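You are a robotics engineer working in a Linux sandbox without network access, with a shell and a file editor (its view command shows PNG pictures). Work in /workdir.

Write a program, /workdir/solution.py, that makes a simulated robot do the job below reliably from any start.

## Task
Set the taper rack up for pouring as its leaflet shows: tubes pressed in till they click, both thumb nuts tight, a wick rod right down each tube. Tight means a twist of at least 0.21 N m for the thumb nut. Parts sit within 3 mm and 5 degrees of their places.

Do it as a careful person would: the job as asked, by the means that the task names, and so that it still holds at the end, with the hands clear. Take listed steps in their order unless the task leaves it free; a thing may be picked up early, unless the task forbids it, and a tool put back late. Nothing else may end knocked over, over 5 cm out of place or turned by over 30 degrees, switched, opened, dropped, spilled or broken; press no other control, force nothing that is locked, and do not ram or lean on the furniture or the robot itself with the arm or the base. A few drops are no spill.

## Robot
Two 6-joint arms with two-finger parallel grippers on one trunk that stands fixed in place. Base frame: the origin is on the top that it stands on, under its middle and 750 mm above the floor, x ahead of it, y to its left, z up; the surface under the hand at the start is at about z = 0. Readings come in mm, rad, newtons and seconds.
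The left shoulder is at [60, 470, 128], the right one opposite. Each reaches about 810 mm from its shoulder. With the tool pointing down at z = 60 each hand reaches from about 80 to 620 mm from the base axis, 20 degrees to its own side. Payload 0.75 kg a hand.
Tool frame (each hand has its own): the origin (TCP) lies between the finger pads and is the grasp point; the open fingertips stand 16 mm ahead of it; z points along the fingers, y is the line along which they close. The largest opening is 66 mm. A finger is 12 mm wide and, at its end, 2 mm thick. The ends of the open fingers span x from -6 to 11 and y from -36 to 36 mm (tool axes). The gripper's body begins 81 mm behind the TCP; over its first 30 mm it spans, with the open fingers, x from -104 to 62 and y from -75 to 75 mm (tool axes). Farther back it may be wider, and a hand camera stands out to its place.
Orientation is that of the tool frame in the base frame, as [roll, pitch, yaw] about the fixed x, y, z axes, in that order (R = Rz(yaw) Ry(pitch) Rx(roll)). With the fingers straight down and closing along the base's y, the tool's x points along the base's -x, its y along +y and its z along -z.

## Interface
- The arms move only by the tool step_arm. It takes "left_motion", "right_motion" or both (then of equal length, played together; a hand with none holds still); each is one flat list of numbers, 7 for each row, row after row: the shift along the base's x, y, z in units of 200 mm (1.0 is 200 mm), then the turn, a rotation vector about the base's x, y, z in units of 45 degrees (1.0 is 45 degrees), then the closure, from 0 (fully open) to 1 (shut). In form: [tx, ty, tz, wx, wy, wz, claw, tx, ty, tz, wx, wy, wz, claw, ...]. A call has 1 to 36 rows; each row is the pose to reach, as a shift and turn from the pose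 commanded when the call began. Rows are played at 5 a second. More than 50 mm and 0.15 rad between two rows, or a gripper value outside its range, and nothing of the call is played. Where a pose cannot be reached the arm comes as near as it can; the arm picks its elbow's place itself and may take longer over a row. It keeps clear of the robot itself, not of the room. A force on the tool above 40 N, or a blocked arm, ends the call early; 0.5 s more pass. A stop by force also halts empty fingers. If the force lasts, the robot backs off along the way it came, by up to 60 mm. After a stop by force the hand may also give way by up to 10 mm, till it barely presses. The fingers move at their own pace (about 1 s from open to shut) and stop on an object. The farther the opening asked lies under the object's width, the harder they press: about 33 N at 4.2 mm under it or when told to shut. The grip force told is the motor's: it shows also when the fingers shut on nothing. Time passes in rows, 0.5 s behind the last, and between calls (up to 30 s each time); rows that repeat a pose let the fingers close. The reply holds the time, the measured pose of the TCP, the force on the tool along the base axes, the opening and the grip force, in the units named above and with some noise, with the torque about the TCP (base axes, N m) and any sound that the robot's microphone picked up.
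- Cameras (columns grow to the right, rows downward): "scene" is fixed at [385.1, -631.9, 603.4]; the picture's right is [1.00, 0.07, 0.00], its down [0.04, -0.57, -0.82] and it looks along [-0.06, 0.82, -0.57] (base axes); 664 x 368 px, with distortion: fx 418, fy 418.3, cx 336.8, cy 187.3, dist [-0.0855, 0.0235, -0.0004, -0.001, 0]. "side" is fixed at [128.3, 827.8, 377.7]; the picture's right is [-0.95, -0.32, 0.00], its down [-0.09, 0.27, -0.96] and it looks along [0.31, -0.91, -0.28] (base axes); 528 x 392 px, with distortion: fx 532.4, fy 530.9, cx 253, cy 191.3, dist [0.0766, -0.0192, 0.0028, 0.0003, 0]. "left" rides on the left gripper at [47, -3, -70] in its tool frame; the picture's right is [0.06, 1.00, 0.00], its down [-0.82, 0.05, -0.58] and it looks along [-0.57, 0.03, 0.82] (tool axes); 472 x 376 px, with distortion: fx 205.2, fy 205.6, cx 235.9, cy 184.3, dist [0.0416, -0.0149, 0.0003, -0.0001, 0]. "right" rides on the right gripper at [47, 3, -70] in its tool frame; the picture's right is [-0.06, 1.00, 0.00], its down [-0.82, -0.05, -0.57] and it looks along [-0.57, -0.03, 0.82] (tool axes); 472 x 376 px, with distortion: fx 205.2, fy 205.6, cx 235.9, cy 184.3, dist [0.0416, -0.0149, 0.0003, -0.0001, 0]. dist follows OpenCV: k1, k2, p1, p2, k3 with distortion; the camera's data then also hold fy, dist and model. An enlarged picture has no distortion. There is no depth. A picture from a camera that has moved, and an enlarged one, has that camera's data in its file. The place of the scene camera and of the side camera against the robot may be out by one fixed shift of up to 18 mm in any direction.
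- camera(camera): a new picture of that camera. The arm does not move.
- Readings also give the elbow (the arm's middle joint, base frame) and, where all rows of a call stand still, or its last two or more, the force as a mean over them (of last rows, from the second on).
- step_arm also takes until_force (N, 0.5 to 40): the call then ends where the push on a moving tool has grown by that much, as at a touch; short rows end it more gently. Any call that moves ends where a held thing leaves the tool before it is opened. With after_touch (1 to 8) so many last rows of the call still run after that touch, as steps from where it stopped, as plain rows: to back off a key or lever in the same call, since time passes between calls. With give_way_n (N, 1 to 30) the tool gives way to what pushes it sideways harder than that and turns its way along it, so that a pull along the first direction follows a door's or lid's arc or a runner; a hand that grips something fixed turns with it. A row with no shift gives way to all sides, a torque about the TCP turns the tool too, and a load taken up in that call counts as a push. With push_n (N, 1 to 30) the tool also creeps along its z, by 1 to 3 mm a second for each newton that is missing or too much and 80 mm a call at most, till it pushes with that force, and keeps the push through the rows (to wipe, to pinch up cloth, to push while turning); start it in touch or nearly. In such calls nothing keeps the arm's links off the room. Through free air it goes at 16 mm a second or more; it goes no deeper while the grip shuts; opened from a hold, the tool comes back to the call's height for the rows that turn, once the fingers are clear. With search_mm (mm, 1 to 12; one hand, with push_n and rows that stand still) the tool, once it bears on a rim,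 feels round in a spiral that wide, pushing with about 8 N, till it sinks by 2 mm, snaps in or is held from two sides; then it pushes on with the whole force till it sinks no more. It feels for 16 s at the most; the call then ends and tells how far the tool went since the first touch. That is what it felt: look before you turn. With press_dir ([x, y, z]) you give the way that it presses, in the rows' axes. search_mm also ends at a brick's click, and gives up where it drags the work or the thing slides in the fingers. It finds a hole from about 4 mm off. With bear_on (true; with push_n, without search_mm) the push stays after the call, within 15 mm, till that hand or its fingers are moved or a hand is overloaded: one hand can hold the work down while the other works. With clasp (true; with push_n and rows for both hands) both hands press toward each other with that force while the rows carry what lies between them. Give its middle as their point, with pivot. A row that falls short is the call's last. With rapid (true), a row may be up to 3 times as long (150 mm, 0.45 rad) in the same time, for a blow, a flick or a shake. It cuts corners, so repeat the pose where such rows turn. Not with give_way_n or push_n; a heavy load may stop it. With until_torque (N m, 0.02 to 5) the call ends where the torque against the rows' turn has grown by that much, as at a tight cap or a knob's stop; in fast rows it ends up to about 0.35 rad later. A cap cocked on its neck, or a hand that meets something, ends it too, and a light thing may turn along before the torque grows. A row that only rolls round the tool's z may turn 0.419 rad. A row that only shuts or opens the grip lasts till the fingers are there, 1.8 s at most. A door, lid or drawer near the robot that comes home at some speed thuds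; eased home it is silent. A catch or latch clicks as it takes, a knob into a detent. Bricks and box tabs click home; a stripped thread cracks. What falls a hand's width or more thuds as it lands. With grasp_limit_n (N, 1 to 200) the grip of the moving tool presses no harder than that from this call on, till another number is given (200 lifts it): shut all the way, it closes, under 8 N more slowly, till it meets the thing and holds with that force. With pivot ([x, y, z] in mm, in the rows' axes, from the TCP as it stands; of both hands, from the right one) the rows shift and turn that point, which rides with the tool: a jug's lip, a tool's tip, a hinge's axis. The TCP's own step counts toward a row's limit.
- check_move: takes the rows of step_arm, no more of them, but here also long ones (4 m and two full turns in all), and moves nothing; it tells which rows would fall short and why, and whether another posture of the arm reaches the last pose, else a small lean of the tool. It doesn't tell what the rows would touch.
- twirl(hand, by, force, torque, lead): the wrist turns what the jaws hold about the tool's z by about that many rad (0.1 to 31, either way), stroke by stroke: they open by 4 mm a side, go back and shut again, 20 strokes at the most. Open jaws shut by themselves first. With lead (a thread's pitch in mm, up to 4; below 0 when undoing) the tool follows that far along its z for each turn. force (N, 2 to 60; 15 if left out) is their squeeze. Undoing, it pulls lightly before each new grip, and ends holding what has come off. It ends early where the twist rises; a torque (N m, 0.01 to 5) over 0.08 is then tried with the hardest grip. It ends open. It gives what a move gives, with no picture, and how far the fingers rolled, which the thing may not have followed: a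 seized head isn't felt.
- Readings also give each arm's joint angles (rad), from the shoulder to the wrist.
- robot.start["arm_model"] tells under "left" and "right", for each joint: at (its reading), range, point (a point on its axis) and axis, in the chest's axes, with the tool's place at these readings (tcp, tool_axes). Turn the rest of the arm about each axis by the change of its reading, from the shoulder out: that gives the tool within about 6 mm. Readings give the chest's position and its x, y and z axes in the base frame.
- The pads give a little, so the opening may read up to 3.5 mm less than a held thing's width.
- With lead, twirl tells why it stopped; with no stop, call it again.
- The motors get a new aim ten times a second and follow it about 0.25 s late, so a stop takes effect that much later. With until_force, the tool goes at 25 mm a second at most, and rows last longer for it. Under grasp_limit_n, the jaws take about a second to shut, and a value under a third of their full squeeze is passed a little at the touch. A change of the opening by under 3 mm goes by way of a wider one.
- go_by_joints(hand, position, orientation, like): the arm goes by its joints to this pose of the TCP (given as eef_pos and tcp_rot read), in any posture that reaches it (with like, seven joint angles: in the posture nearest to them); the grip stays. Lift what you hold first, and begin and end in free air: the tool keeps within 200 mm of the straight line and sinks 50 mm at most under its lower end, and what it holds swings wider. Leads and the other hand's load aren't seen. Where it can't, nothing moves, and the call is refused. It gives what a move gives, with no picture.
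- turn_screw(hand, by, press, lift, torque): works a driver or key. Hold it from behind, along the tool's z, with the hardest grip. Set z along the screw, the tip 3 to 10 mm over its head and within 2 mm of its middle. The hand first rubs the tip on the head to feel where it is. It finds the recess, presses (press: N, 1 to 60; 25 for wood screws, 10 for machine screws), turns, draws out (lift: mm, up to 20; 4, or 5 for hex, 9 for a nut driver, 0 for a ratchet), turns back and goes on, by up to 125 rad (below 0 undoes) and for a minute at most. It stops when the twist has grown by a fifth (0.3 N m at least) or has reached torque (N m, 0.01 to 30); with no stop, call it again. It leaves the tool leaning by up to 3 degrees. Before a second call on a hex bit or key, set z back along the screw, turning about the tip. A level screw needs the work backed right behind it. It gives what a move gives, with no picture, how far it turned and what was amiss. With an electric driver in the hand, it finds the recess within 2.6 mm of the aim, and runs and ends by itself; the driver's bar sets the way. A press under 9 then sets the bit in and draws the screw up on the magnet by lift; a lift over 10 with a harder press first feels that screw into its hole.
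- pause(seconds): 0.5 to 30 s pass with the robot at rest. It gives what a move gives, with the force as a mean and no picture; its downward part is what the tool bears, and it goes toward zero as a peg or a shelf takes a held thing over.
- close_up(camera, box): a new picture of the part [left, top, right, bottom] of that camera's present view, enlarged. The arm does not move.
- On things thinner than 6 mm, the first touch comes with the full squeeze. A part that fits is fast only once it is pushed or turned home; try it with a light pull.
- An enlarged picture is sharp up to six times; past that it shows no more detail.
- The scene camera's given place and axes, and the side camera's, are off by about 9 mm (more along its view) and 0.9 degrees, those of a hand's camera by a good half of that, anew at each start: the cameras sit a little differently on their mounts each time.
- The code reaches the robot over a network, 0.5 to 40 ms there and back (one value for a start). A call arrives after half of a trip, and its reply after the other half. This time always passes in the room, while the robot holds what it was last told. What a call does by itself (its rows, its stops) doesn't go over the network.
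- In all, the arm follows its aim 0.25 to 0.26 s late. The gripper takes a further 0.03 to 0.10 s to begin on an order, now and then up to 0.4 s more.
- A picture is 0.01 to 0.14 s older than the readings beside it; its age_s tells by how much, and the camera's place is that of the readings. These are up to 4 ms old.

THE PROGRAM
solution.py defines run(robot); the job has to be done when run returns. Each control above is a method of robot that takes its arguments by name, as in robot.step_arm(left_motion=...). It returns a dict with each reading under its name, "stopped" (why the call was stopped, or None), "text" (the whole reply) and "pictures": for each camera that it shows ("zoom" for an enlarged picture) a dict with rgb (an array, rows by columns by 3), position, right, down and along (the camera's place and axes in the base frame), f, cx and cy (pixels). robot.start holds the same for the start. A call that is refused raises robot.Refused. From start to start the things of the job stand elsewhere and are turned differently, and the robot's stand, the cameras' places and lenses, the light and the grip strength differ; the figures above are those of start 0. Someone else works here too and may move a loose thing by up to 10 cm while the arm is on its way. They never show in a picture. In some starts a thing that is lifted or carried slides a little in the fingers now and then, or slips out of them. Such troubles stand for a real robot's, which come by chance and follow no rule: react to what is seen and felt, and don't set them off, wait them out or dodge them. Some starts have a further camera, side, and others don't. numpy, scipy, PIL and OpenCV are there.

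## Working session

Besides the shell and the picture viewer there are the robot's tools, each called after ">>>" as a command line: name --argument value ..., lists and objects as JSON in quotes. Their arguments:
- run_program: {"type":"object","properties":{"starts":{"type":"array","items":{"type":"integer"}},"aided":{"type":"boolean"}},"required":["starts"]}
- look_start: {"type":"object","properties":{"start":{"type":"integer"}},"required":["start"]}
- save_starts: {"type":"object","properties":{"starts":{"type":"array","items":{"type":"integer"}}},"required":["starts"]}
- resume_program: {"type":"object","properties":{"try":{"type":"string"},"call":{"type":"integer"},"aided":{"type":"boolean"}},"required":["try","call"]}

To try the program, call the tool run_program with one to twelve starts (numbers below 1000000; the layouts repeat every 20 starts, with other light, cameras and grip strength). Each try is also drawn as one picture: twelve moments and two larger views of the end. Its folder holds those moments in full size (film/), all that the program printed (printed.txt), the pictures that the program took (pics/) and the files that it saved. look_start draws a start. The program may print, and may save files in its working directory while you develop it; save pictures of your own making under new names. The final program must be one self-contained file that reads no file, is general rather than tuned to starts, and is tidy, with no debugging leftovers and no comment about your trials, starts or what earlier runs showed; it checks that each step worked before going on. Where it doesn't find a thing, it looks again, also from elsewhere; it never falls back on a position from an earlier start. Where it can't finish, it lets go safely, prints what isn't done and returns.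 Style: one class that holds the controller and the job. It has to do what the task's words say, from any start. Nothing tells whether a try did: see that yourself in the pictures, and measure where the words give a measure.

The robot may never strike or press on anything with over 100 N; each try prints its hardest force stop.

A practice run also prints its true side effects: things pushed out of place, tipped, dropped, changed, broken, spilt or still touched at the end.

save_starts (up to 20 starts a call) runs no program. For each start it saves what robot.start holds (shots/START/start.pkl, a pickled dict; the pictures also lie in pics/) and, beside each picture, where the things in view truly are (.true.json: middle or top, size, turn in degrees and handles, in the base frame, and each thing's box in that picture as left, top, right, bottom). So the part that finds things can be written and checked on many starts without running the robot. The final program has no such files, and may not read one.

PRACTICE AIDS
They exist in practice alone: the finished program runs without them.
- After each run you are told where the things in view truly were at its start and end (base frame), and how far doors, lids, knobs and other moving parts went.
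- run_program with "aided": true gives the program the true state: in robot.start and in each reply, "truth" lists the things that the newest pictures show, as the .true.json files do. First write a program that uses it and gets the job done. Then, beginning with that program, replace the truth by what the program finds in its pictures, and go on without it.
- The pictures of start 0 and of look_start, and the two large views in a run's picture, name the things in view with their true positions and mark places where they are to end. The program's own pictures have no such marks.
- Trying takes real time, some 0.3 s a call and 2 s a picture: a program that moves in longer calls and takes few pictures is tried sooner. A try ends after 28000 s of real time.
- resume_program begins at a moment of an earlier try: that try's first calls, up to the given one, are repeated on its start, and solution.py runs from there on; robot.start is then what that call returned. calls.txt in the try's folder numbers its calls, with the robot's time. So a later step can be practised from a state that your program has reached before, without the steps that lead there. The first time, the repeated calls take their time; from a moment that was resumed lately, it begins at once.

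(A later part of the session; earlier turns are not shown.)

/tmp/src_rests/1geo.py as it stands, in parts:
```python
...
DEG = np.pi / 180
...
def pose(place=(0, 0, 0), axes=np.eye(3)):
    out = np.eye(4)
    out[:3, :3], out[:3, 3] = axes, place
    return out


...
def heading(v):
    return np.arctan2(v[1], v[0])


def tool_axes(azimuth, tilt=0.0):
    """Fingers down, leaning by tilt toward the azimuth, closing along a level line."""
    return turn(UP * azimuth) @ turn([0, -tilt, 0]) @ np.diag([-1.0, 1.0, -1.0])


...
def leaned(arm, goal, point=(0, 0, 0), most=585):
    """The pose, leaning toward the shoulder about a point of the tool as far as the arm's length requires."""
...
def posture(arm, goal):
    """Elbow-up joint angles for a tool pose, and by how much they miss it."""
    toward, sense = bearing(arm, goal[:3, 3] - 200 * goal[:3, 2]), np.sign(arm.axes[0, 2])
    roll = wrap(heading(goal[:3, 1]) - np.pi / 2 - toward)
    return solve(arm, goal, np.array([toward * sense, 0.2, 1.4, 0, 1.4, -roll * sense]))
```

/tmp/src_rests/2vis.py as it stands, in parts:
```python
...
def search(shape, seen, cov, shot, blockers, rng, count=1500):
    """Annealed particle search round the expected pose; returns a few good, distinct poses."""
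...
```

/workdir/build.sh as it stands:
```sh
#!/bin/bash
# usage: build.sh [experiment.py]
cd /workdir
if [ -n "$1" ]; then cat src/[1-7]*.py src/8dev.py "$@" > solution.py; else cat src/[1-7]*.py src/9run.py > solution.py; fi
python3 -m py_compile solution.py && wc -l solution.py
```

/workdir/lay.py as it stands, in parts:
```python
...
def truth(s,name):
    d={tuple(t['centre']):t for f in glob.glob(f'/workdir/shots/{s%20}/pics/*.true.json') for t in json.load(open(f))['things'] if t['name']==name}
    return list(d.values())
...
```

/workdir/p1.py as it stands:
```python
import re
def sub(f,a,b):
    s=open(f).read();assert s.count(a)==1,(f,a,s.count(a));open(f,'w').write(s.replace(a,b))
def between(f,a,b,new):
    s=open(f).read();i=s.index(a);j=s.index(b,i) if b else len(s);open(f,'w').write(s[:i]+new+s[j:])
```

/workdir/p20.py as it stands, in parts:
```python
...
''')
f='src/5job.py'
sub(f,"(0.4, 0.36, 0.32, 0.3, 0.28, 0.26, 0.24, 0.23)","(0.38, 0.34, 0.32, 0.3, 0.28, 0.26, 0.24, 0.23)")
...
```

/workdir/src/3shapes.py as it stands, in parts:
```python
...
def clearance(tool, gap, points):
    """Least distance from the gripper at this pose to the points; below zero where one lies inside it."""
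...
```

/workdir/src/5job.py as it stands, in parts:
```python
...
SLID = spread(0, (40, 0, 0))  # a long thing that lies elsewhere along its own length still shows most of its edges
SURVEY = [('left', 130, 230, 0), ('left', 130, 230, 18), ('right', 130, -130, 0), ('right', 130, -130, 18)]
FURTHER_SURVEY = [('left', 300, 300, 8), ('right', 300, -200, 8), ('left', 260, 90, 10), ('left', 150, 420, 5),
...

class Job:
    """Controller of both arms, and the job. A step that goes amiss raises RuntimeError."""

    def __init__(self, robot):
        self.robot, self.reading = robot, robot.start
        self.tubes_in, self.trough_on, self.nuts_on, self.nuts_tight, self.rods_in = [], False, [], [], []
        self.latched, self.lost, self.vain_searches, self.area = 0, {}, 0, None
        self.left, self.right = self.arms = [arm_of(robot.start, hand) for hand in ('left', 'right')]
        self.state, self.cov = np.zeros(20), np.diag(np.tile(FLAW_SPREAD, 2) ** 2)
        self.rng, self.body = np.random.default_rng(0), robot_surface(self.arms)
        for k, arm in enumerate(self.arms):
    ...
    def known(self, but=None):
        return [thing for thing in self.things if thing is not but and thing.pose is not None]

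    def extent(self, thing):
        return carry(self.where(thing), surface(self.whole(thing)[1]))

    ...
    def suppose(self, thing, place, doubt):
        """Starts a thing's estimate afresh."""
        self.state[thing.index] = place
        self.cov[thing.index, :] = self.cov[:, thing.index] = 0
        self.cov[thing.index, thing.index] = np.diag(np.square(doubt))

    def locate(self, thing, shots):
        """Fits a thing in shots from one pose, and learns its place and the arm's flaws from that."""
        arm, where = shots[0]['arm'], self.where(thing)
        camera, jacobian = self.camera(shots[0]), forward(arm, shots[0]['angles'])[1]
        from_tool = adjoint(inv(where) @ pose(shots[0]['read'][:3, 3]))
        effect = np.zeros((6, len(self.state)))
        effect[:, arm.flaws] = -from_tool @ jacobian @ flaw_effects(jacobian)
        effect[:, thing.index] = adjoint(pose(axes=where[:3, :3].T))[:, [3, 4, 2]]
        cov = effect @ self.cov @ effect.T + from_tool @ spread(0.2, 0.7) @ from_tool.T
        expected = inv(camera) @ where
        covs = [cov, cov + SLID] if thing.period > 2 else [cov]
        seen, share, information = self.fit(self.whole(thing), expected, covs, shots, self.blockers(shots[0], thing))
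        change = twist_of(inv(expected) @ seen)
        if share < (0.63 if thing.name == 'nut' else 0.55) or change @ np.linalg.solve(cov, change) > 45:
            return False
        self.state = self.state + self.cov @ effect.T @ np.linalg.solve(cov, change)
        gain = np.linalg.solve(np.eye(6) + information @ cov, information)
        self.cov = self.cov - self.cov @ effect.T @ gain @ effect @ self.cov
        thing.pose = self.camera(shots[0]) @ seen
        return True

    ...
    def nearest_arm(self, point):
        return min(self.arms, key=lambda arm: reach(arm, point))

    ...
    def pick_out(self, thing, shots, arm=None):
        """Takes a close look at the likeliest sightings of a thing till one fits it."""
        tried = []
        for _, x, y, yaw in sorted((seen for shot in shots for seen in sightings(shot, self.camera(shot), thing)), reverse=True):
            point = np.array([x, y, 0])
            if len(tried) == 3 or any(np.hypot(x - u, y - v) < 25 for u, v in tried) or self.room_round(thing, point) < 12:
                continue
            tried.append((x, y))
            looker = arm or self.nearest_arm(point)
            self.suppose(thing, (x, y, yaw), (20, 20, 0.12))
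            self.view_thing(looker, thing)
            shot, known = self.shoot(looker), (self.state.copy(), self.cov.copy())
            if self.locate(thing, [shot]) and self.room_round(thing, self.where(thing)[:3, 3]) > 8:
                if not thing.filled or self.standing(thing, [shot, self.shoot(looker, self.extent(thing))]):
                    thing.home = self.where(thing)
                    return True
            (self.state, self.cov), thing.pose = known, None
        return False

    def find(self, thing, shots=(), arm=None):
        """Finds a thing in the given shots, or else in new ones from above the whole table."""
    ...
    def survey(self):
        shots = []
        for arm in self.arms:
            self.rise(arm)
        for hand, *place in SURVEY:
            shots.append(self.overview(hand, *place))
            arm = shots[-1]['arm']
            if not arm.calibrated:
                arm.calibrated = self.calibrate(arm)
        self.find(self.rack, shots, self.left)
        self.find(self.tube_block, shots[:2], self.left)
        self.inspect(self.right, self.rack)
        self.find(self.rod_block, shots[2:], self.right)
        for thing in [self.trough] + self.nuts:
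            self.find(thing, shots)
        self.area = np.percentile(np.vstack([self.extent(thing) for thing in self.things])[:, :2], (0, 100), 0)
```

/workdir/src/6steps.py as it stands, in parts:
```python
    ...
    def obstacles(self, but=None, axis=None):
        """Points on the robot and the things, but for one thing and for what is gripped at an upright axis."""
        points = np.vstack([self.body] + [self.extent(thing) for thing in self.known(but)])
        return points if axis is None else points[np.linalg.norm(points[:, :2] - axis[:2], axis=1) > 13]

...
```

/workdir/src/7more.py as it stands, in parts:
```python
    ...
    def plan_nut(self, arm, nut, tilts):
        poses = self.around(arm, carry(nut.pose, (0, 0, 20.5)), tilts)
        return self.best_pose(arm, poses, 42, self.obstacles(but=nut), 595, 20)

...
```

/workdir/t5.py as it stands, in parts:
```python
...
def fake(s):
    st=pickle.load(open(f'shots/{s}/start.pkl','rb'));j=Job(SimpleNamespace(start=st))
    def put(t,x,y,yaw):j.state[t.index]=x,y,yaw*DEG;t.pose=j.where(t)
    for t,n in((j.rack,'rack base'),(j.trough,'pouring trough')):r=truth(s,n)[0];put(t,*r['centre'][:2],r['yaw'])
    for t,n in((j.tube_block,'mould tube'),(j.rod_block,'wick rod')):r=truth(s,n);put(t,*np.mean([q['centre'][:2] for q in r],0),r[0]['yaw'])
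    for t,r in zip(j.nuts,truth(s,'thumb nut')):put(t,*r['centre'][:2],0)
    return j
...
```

View /workdir/pics/m.png

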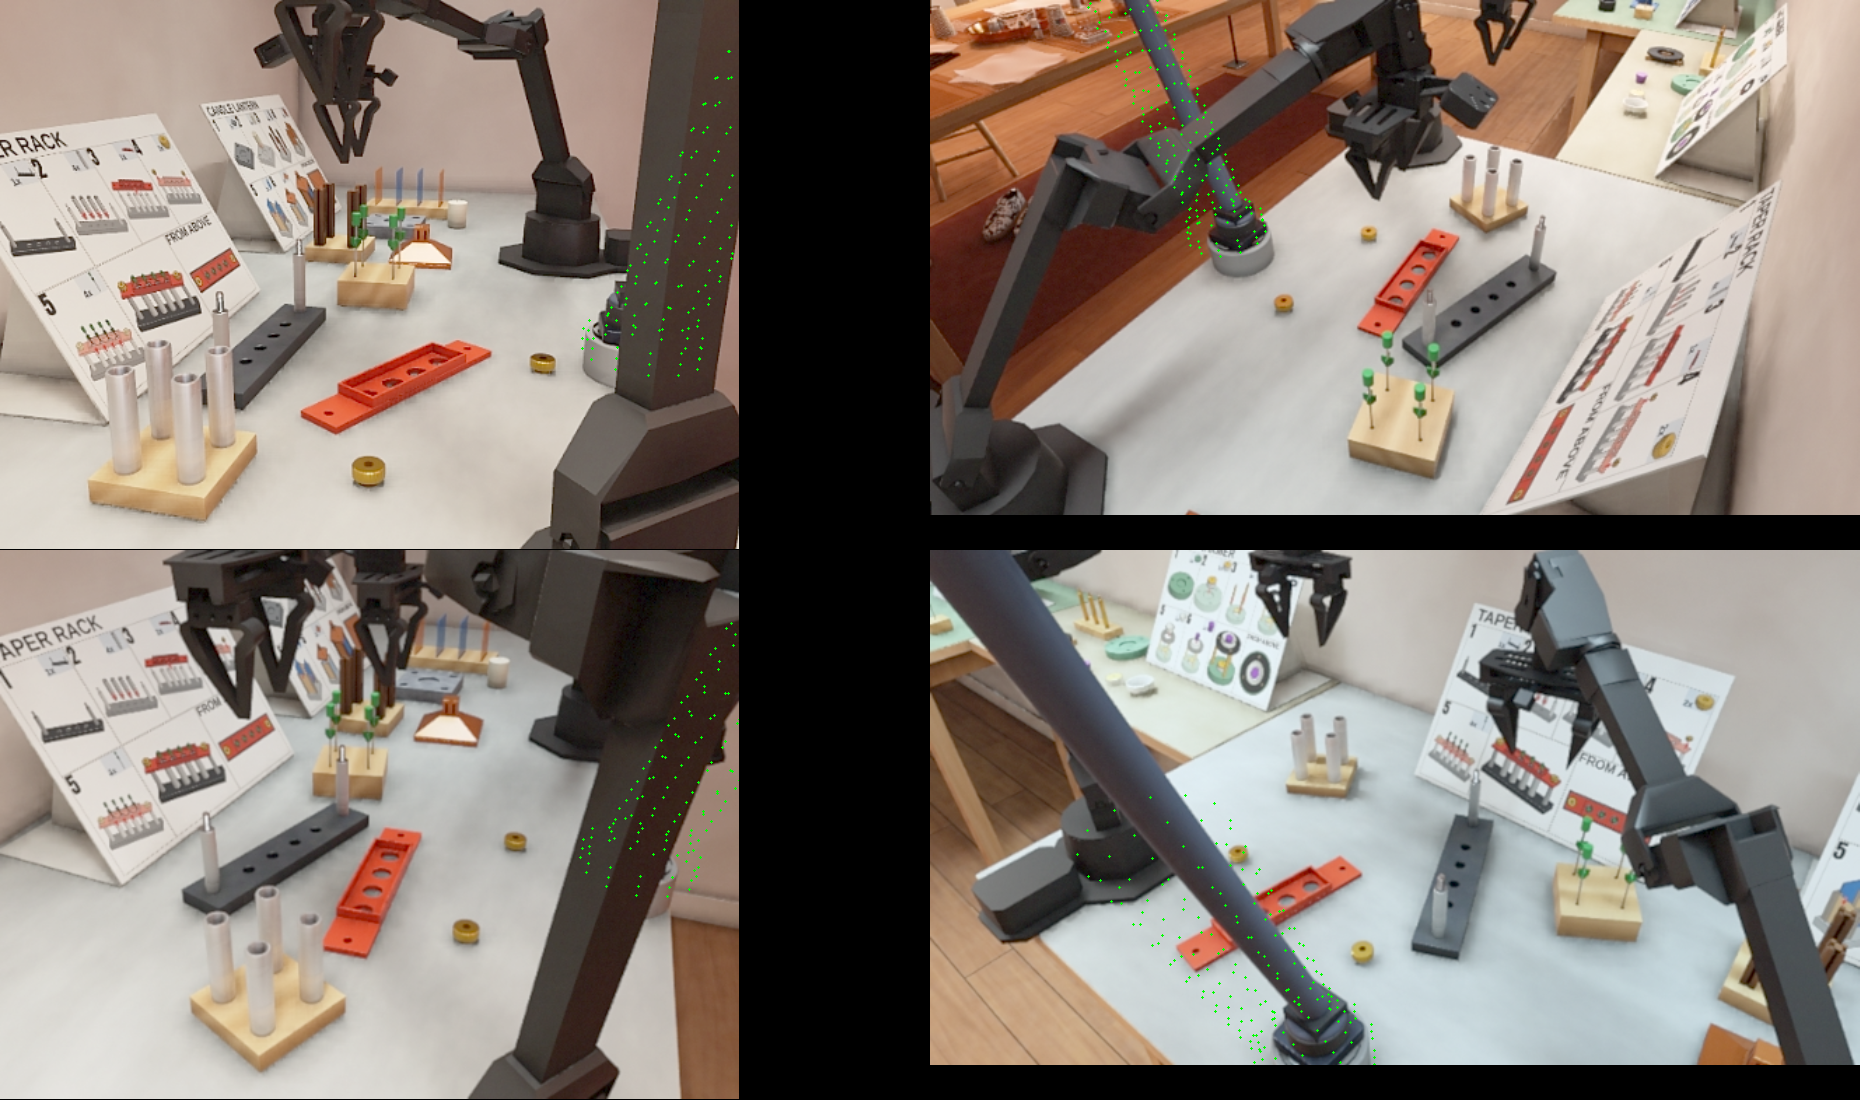

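```bash
cd /workdir && export OMP_NUM_THREADS=1 OPENBLAS_NUM_THREADS=1 && cat > p21.py <<'EOF'
from p1 import *
f='src/5job.py'
between(f,"SURVEY = [","\n\nclass Job",'''SURVEY = [(hand, 130, y, tilt) for hand, y in (('left', 230), ('right', -130)) for tilt in (0, 18, -12)]
FURTHER_SURVEY = [('left', 300, 300, 8), ('right', 300, -200, 8), ('left', 260, 90, 10), ('left', 150, 420, 5),
                  ('right', 150, -300, 5)]
''')
sub(f,"self.find(self.tube_block, shots[:2], self.left)","self.find(self.tube_block, shots[:3], self.left)")
sub(f,"self.find(self.rod_block, shots[2:], self.right)","self.find(self.rod_block, shots[3:], self.right)")
EOF
python3 p21.py; cat t5.py | head -30; python3 t6.py 19 17 9 5
cat > w4.py <<'EOF'
from t5 import *
j=fake(19)
for a in j.arms:
    for n in j.nuts:
        for tilts in([0],range(0,31,10)):
            c,g=j.plan_nut(a,n,tilts)
            print(a.hand,n.pose[:2,3],list(tilts),'%.1f'%c,None if g is None else ('az %.0f tilt %.0f room %.0f'%(heading(-g[:3,0])/DEG,np.arccos(-g[2,2])/DEG,clearance(g,42,j.obstacles(but=n)))))
    for hand,x,y,t in SURVEY:
        if hand==a.hand:
            ax=tool_axes(0,t*DEG);g=leaned(a,pose(np.array([x,y,400])-ax@a.mount[:3,3],ax));print(hand,t,g[:3,3],posture(a,g),clearance(g,66,j.body))
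EOF
python3 w4.py
```

```text
from lay import *
def fake(s):
    st=pickle.load(open(f'shots/{s}/start.pkl','rb'));j=Job(SimpleNamespace(start=st))
    def put(t,x,y,yaw):j.state[t.index]=x,y,yaw*DEG;t.pose=j.where(t)
    for t,n in((j.rack,'rack base'),(j.trough,'pouring trough')):r=truth(s,n)[0];put(t,*r['centre'][:2],r['yaw'])
    for t,n in((j.tube_block,'mould tube'),(j.rod_block,'wick rod')):r=truth(s,n);put(t,*np.mean([q['centre'][:2] for q in r],0),r[0]['yaw'])
    for t,r in zip(j.nuts,truth(s,'thumb nut')):put(t,*r['centre'][:2],0)
    return j
def over(self,where):
    posts,holes=(carry(where,[(x,0,0) for x in xs]) for xs in (POSTS,HOLES));rods=self.where(self.rod_block)[:3,3]
    return np.array([np.min([reach(a,posts) for a in self.arms],0).max(),reach(self.left,holes).max(),np.min([np.maximum(reach(a,holes),reach(a,rods)+35) for a in self.arms],0).max()])
if __name__=='__main__':
  for s in range(20):
    j=fake(s);P=j.obstacles(but=j.rack);here=j.state[j.rack.index];tm=[j.where(j.trough)[:3,3]]
    out=[over(j,flat(*here))]
    for D,A in((45,27),(130,60)):
        C=[np.array([x,y,a*DEG]) for x in range(-130,131,10) for y in range(-130,131,10) for a in range(-60,61,6) if np.hypot(x,y)<=D and abs(a)<=A]
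        cost=[np.maximum(over(j,flat(*(here+c)))-(535,590,635),0)@(2,1,1)+.12*np.hypot(*c[:2])+abs(c[2])/DEG*.2 for c in C]
        g0=footprint_gap(j.rack,flat(*here),P).min();t0=footprint_gap(j.rack,flat(*here),tm)[0]
        for k in np.argsort(cost):
            c=C[k]
            if min(footprint_gap(j.rack,flat(*(here+c*f)),P).min() for f in(.25,.5,.75,1))>=min(18,g0) and footprint_gap(j.rack,flat(*(here+c)),tm)[0]>=min(t0,65):break
        out+=[c*(1,1,1/DEG),over(j,flat(*(here+c)))]
    print(s,*[o.round().astype(int) for o in out],'gap %.0f trough %.0f'%(g0,t0))
19  trough l t16 room 53 nuts l466[0.0, 13.9] r536[inf, 13.4] 
   tubes l20/0.5+2.2[2,2] l10/0.4+2.0[2,5] l5/0.2+2.2[2,5] l0/0.2+2.0[4,19] 8.5s 
   rods r50/1.7+3.1[2,2] r45/1.2+3.2[2,2] r35/1.0+2.8[2,2] r30/0.8+2.9[2,2] 6.1s
17  trough l t8 room 18 nuts l473[0.0, 0.0] r520[inf, 0.0] 
   tubes l10/0.2+1.8[2,2] l5/0.4+1.4[2,5] l0/0.3+1.8[3,19] l0/0.3+1.6[4,19] 9.4s 
   rods r50/1.9+3.4[2,2] r45/1.3+3.5[2,2] r35/1.0+3.2[2,2] r25/0.7+3.0[2,2] 5.8s
9  trough l t0 room 67 nuts l492[0.0, 14.5] l524[0.0, 14.5] 
   tubes l0/0.0+1.5[2,4] l0/0.5+1.7[2,5] l0/0.5+1.7[2,4] l0/0.5+1.9[4,14] 12.9s 
   rods r35/1.2+3.0[2,2] r30/0.8+3.0[2,2] r25/0.6+3.1[2,2] r15/0.4+2.9[2,2] 8.4s
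5  trough l t0 room 15 nuts l360[0.0, inf] r528[inf, 15.0] 
   tubes l0/0.0+1.6[2,2] l0/0.1+1.4[2,5] l0/0.2+1.9[2,19] l0/0.2+1.7[4,19] 11.0s 
   rods l25/0.6+3.6[2,2] r45/1.3+3.3[2,2] r35/1.1+3.0[2,2] r25/0.9+3.0[2,2] 8.8s
left [239. 280.] [0] 0.0 az -47 tilt 0 room 10
left [239. 280.] [0, 10, 20, 30] 0.0 az -47 tilt 0 room 10
left [94. 16.] [0] 13.9 az -16 tilt 0 room -1
left [94. 16.] [0, 10, 20, 30] 1.1 az -156 tilt 20 room 11
left 0 [177.32 233.34 330.18] (array([ 1.11, -0.26,  1.5 ,  0.  ,  1.9 ,  1.11]), np.float64(0.00013698773966552835)) 99.0
left 18 [196.58 233.34 348.22] (array([ 1.26, -0.3 ,  1.51, -0.31,  1.82,  1.17]), np.float64(0.000156099444609481)) 99.0
left -12 [161.77 233.34 321.87] (array([ 1.03, -0.23,  1.52,  0.19,  1.96,  1.09]), np.float64(1.96863507508785e-05)) 99.0
right [239. 280.] [0] inf None
right [239. 280.] [0, 10, 20, 30] inf None
right [94. 16.] [0] 13.4 az 36 tilt 0 room 0
right [94. 16.] [0, 10, 20, 30] 1.2 az 176 tilt 20 room 14
right 0 [ 177.56 -132.71  329.78] (array([1.23, 0.06, 1.16, 0.  , 1.93, 1.23]), np.float64(6.272196156687469e-05)) 99.0
right 18 [ 196.93 -132.71  347.91] (array([ 1.35,  0.02,  1.17, -0.32,  1.87,  1.24]), np.float64(2.0337362130649505e-05)) 99.0
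right -12 [ 161.92 -132.71  321.42] (array([1.17, 0.07, 1.18, 0.21, 1.97, 1.24]), np.float64(0.004855255197412589)) 99.0
```

```bash
cd /workdir && export OMP_NUM_THREADS=1 OPENBLAS_NUM_THREADS=1 && cat > w5.py <<'EOF'
from lay import *
import re
R=[]
for f in sorted(glob.glob('runs/0[123]*/out.txt')):
    s=int(f.split('start')[1].split('/')[0])%20
    T=[np.array(r['centre'][:2]) for r in truth(s,'thumb nut')]
    for l in open(f):
        m=re.search(r'locate \w+ nut (\w+) ([\d.]+) \[(.*?)\] moved \[(.*?)\]',l)
        if m:
            p=np.array(m[3].split(),float)[:2];mv=np.linalg.norm(np.array(m[4].split(),float)[3:])
            R.append((float(m[2]),mv,min(np.linalg.norm(p-t) for t in T),m[1],f[5:-8],p.round()))
print(len(R))
for r in sorted(R,key=lambda r:r[0]):
    if .44<r[0]<.7 and (r[1]<45):print('%.2f moved %.0f dist %.0f'%r[:3],*r[3:])
print('max move of true',sorted([round(r[1]) for r in R if r[2]<25 and r[0]>.6])[-10:])
EOF
python3 w5.py
```

```text
302
0.46 moved 34 dist 492 False 025_start19 [ 388. -378.]
0.48 moved 1 dist 230 False 015_start3 [ 92. 484.]
0.48 moved 1 dist 482 False 025_start19 [ 388. -366.]
0.49 moved 2 dist 236 False 015_start3 [144. 520.]
0.50 moved 30 dist 479 False 025_start19 [ 400. -352.]
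0.50 moved 1 dist 529 False 025_start19 [ 476. -350.]
0.51 moved 1 dist 233 False 015_start3 [ 92. 488.]
0.58 moved 3 dist 7 False 029_start52 [122. 152.]
0.59 moved 22 dist 25 False 025_start14 [ 272. -114.]
0.63 moved 2 dist 6 False 028_start52 [122. 150.]
0.64 moved 1 dist 5 True 030_start52 [123. 150.]
0.65 moved 3 dist 8 True 025_start50 [186.  58.]
0.65 moved 1 dist 4 True 025_start52 [123. 149.]
0.65 moved 1 dist 5 True 027_start52 [123. 151.]
0.65 moved 2 dist 5 True 028_start52 [124. 151.]
0.68 moved 7 dist 8 True 011_start16 [214. 394.]
0.68 moved 2 dist 4 True 018_start32 [124. 149.]
0.69 moved 3 dist 1 True 025_start19 [238. 281.]
0.69 moved 4 dist 7 True 025_start50 [216. 290.]
0.69 moved 2 dist 5 True 029_start52 [124. 151.]
max move of true [7, 8, 8, 8, 10, 13, 15, 22, 22, 22]
```

```bash
cd /workdir && export OMP_NUM_THREADS=1 OPENBLAS_NUM_THREADS=1 && cat > p22.py <<'EOF'
from p1 import *
f='src/5job.py'
sub(f,"if share < (0.63 if thing.name == 'nut' else 0.55) or","if share < 0.55 or")
sub(f,"""            looker = arm or self.nearest_arm(point)
            self.suppose(thing, (x, y, yaw), (20, 20, 0.12))""","""            looker, doubt = arm or self.nearest_arm(point), 8 if thing.name == 'nut' else 20
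            self.suppose(thing, (x, y, yaw), (doubt, doubt, 0.12))""")
sub(f,"""        for thing in [self.trough] + self.nuts:
            self.find(thing, shots)
        self.area = np.percentile(np.vstack([self.extent(thing) for thing in self.things])[:, :2], (0, 100), 0)""",
"""        self.find(self.trough, shots)
        for nut in self.nuts:
            try:
                self.find(nut, shots)
            except RuntimeError as mishap:
                print(f'Left for later: {mishap}.')
        self.area = np.percentile(np.vstack([self.extent(thing) for thing in self.known()])[:, :2], (0, 100), 0)""")
EOF
python3 p22.py; grep -v "TRUE\|  spot" runs/030_start52/out.txt | sed -n 1,50p | cut -c1-200
```

```text
#15 t15 locate left rack True 0.79 [418.74  89.25 120.62] moved [  0.45   1.03   0.69  -3.19 -17.3   -0.99]
#17 t19 locate left tube block True 0.97 [380.91 322.86  76.26] moved [-0.02 -0.   -1.84  4.18 -3.01 -1.03]
#22 t27 locate right rack True 0.89 [416.19  92.66 121.36] moved [-2.68  5.52  5.06 -9.42 -9.   -3.74]
#24 t30 locate right rod block True 0.98 [ 435.27 -124.9    77.26] moved [-0.04  0.14 -0.91  6.23  2.13 -0.48]
#28 t39 locate left trough True 0.84 [270.07 132.37  93.39] moved [-0.05 -0.09 -2.65  0.54 -2.29 -0.29]
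#30 t46 locate left nut True 0.64 [123.38 149.9   -0.  ] moved [-0.    0.01 -0.    1.36 -0.15  0.03]
#33 t55 locate right nut True 0.85 [ 179.67 -110.8     1.9 ] moved [-0.04  0.03  1.95  3.28  0.21 -0.72]
#37 t62 locate left rack True 0.84 [418.28  91.17 121.21] moved [ 0.05 -0.09 -0.18 -1.95 -0.18  0.89]
#43 t76   settle 2 [ 0.72 -0.3   2.47] stretch 549 tilt 30
#46 t82   settle 2 [-0.22 -0.08 -0.53] stretch 542 tilt 30
#47 t84   grasp miss [-0.06  0.2  -0.18  2.34  2.18 -2.45] held [119.97  20.07 -19.02]
#52 t100   lift 45 [ -1.44  -1.26  -2.04 -16.94 -15.09  62.48] gap 61.0 grip 2.7 F [ 4.4 -0.2 -4.1]
#56 t106 locate left rack True 0.80 [355.85  65.46  90.57] moved [ 0.14 -0.06 -3.55 -5.86  8.06  0.62]
#56 t106 ===== set_trough
#59 t109 locate left trough True 0.85 [271.64 131.96  93.45] moved [-0.04 -0.06  0.05  0.21 -0.07 -0.22]
#64 t122   settle 1 [ 0.1   0.27 -0.35] stretch 419 tilt 0
#66 t125   grasp miss [-0.05  0.32  0.29 -0.37 -1.48 -0.95] held [ 1.34  0.19 19.82]
#67 t127   lift 45 [ 0.14  0.14 -0.04 -0.27  0.06 45.72] gap 49.6 grip 21.6 F [ 0.7 -0.3 -3.6]
#71 t133 locate left rack True 0.81 [355.78  65.07  90.51] moved [-0.03 -0.   -0.05 -0.29  0.03  0.17]
#71 t133   load 0.69 [0.01 0.2  0.13 0.62 0.18 0.75] tip [ 1.96  0.01 19.06] lean -0.0
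#77 t150   settle 4 [-0.36  0.06 -0.79 -0.61  0.06 -0.38] stretch 549 tilt 0
#78 t154   sink (18, 6) [  0.89  -0.02 -18.57] F [ 0.1 -0.9  0.3] latched 0
#80 t157   lift 45 [-0.4  -0.   -0.08 -0.61 -0.56 47.96] gap 61.9 grip 0.1 F [-1.7  2.7 -0.9]
seat trough 0 [-0.8 -0.5 -0.2]
#82 t157 ===== set_nut
#85 t160 locate left nut True 0.71 [125.44 148.75  -0.26] moved [-0.01 -0.02 -0.26  0.88  0.31 -0.11]
#89 t167   settle 1 [-0.49  0.26 -0.3 ] stretch 352 tilt 0
#91 t171   grasp miss [-0.21 -0.21  0.47 -0.12  0.53  0.28] held [-0.42 -0.07 20.53]
#92 t173   lift 45 [ 0.28  0.11 -0.15 -0.03 -1.41 47.25] gap 26.4 grip 22.4 F [-0.6 -0.6 -3.5]
#97 t179 locate left rack True 0.74 [354.45  64.79  90.96] moved [ 0.18  0.04  0.07 -0.04  2.76  0.67]
#98 t179   load 0.68 [ 0.16 -0.28  0.    0.22 -0.25  0.08] tip [-0.71  0.1  20.45] lean 0.4
#105 t197   settle 6 [-0.5  -0.78 -0.15] stretch 463 tilt 0
#106 t200    step_arm STOP stopped in row 16 (left hand): until_force HEARD None
#106 t200   sink (14, 6, 0.8) [ 0.4   1.27 -8.36] F [-0.8  0.6  1.5] latched 0
#108 t203    stroke 2.0 roll -70 [91.0, 172.0] F [ 2.3 -0.7 -4.4] M [ 0.04 -0.01  0.04] gap 26.7
#110 t207   over stud [0.36 1.15 8.24]
#113 t213   settle 3 [-0.52  0.07 -0.07] stretch 457 tilt 0
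#115 t219    stroke 5.6 roll -160 [91.0, -147.0] F [ 2.8 -0.5  1.9] M [0.16 0.06 0.04] gap 25.8
#117 t223   over stud [-5.76  7.61 -3.08]
#119 t227   settle 2 [0.27 0.37 1.01] stretch 457 tilt 0
#121 t233    stroke 5.6 roll -160 [91.0, -98.0] F [ 0.8 -0.6  0.5] M [ 0.04 -0.08 -0.01] gap 26.8
#123 t237   over stud [ 0.25  0.81 -2.17]
#125 t243    step_arm STOP stopped in row 14 (left hand): the arm was blocked (hand on something outside) HEARD None
#125 t243    stroke 5.6 roll -110 [63.0, -8.0] F [0.2 5.3 0.9] M [-0.64 -0.13 -1.39] gap 25.9
#127 t251   lift 45 [-0.88 -0.01  6.63 -2.53 -3.54 52.2 ] gap 44.2 grip 0.1 F [ 0.1 -0.6 -1.7]
#131 t258 locate left rack False 0.20 [354.45  64.79  90.96] moved [-0.1  -0.03 -0.28  1.81 -0.53 -0.21]
#134 t262 locate left rack False 0.22 [354.45  64.79  90.96] moved [ 0.01 -0.01 -0.09 -0.15 -0.46  0.25]
#140 t273 locate left rack True 0.70 [302.89  91.44  67.07] moved [ -0.28  -0.01   1.03   4.06 -11.52  -0.33]
#143 t275 locate left rack True 0.70 [303.48  91.6   67.03] moved [ 0.04  0.02 -0.04  0.32 -0.35 -0.04]
Trying again: the rack was not where it had been seen.
```

```bash
cd /workdir && ./build.sh x_a.py && cat x_a.py
```

```text
2029 solution.py
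def experiment(s):
    s.run()
```

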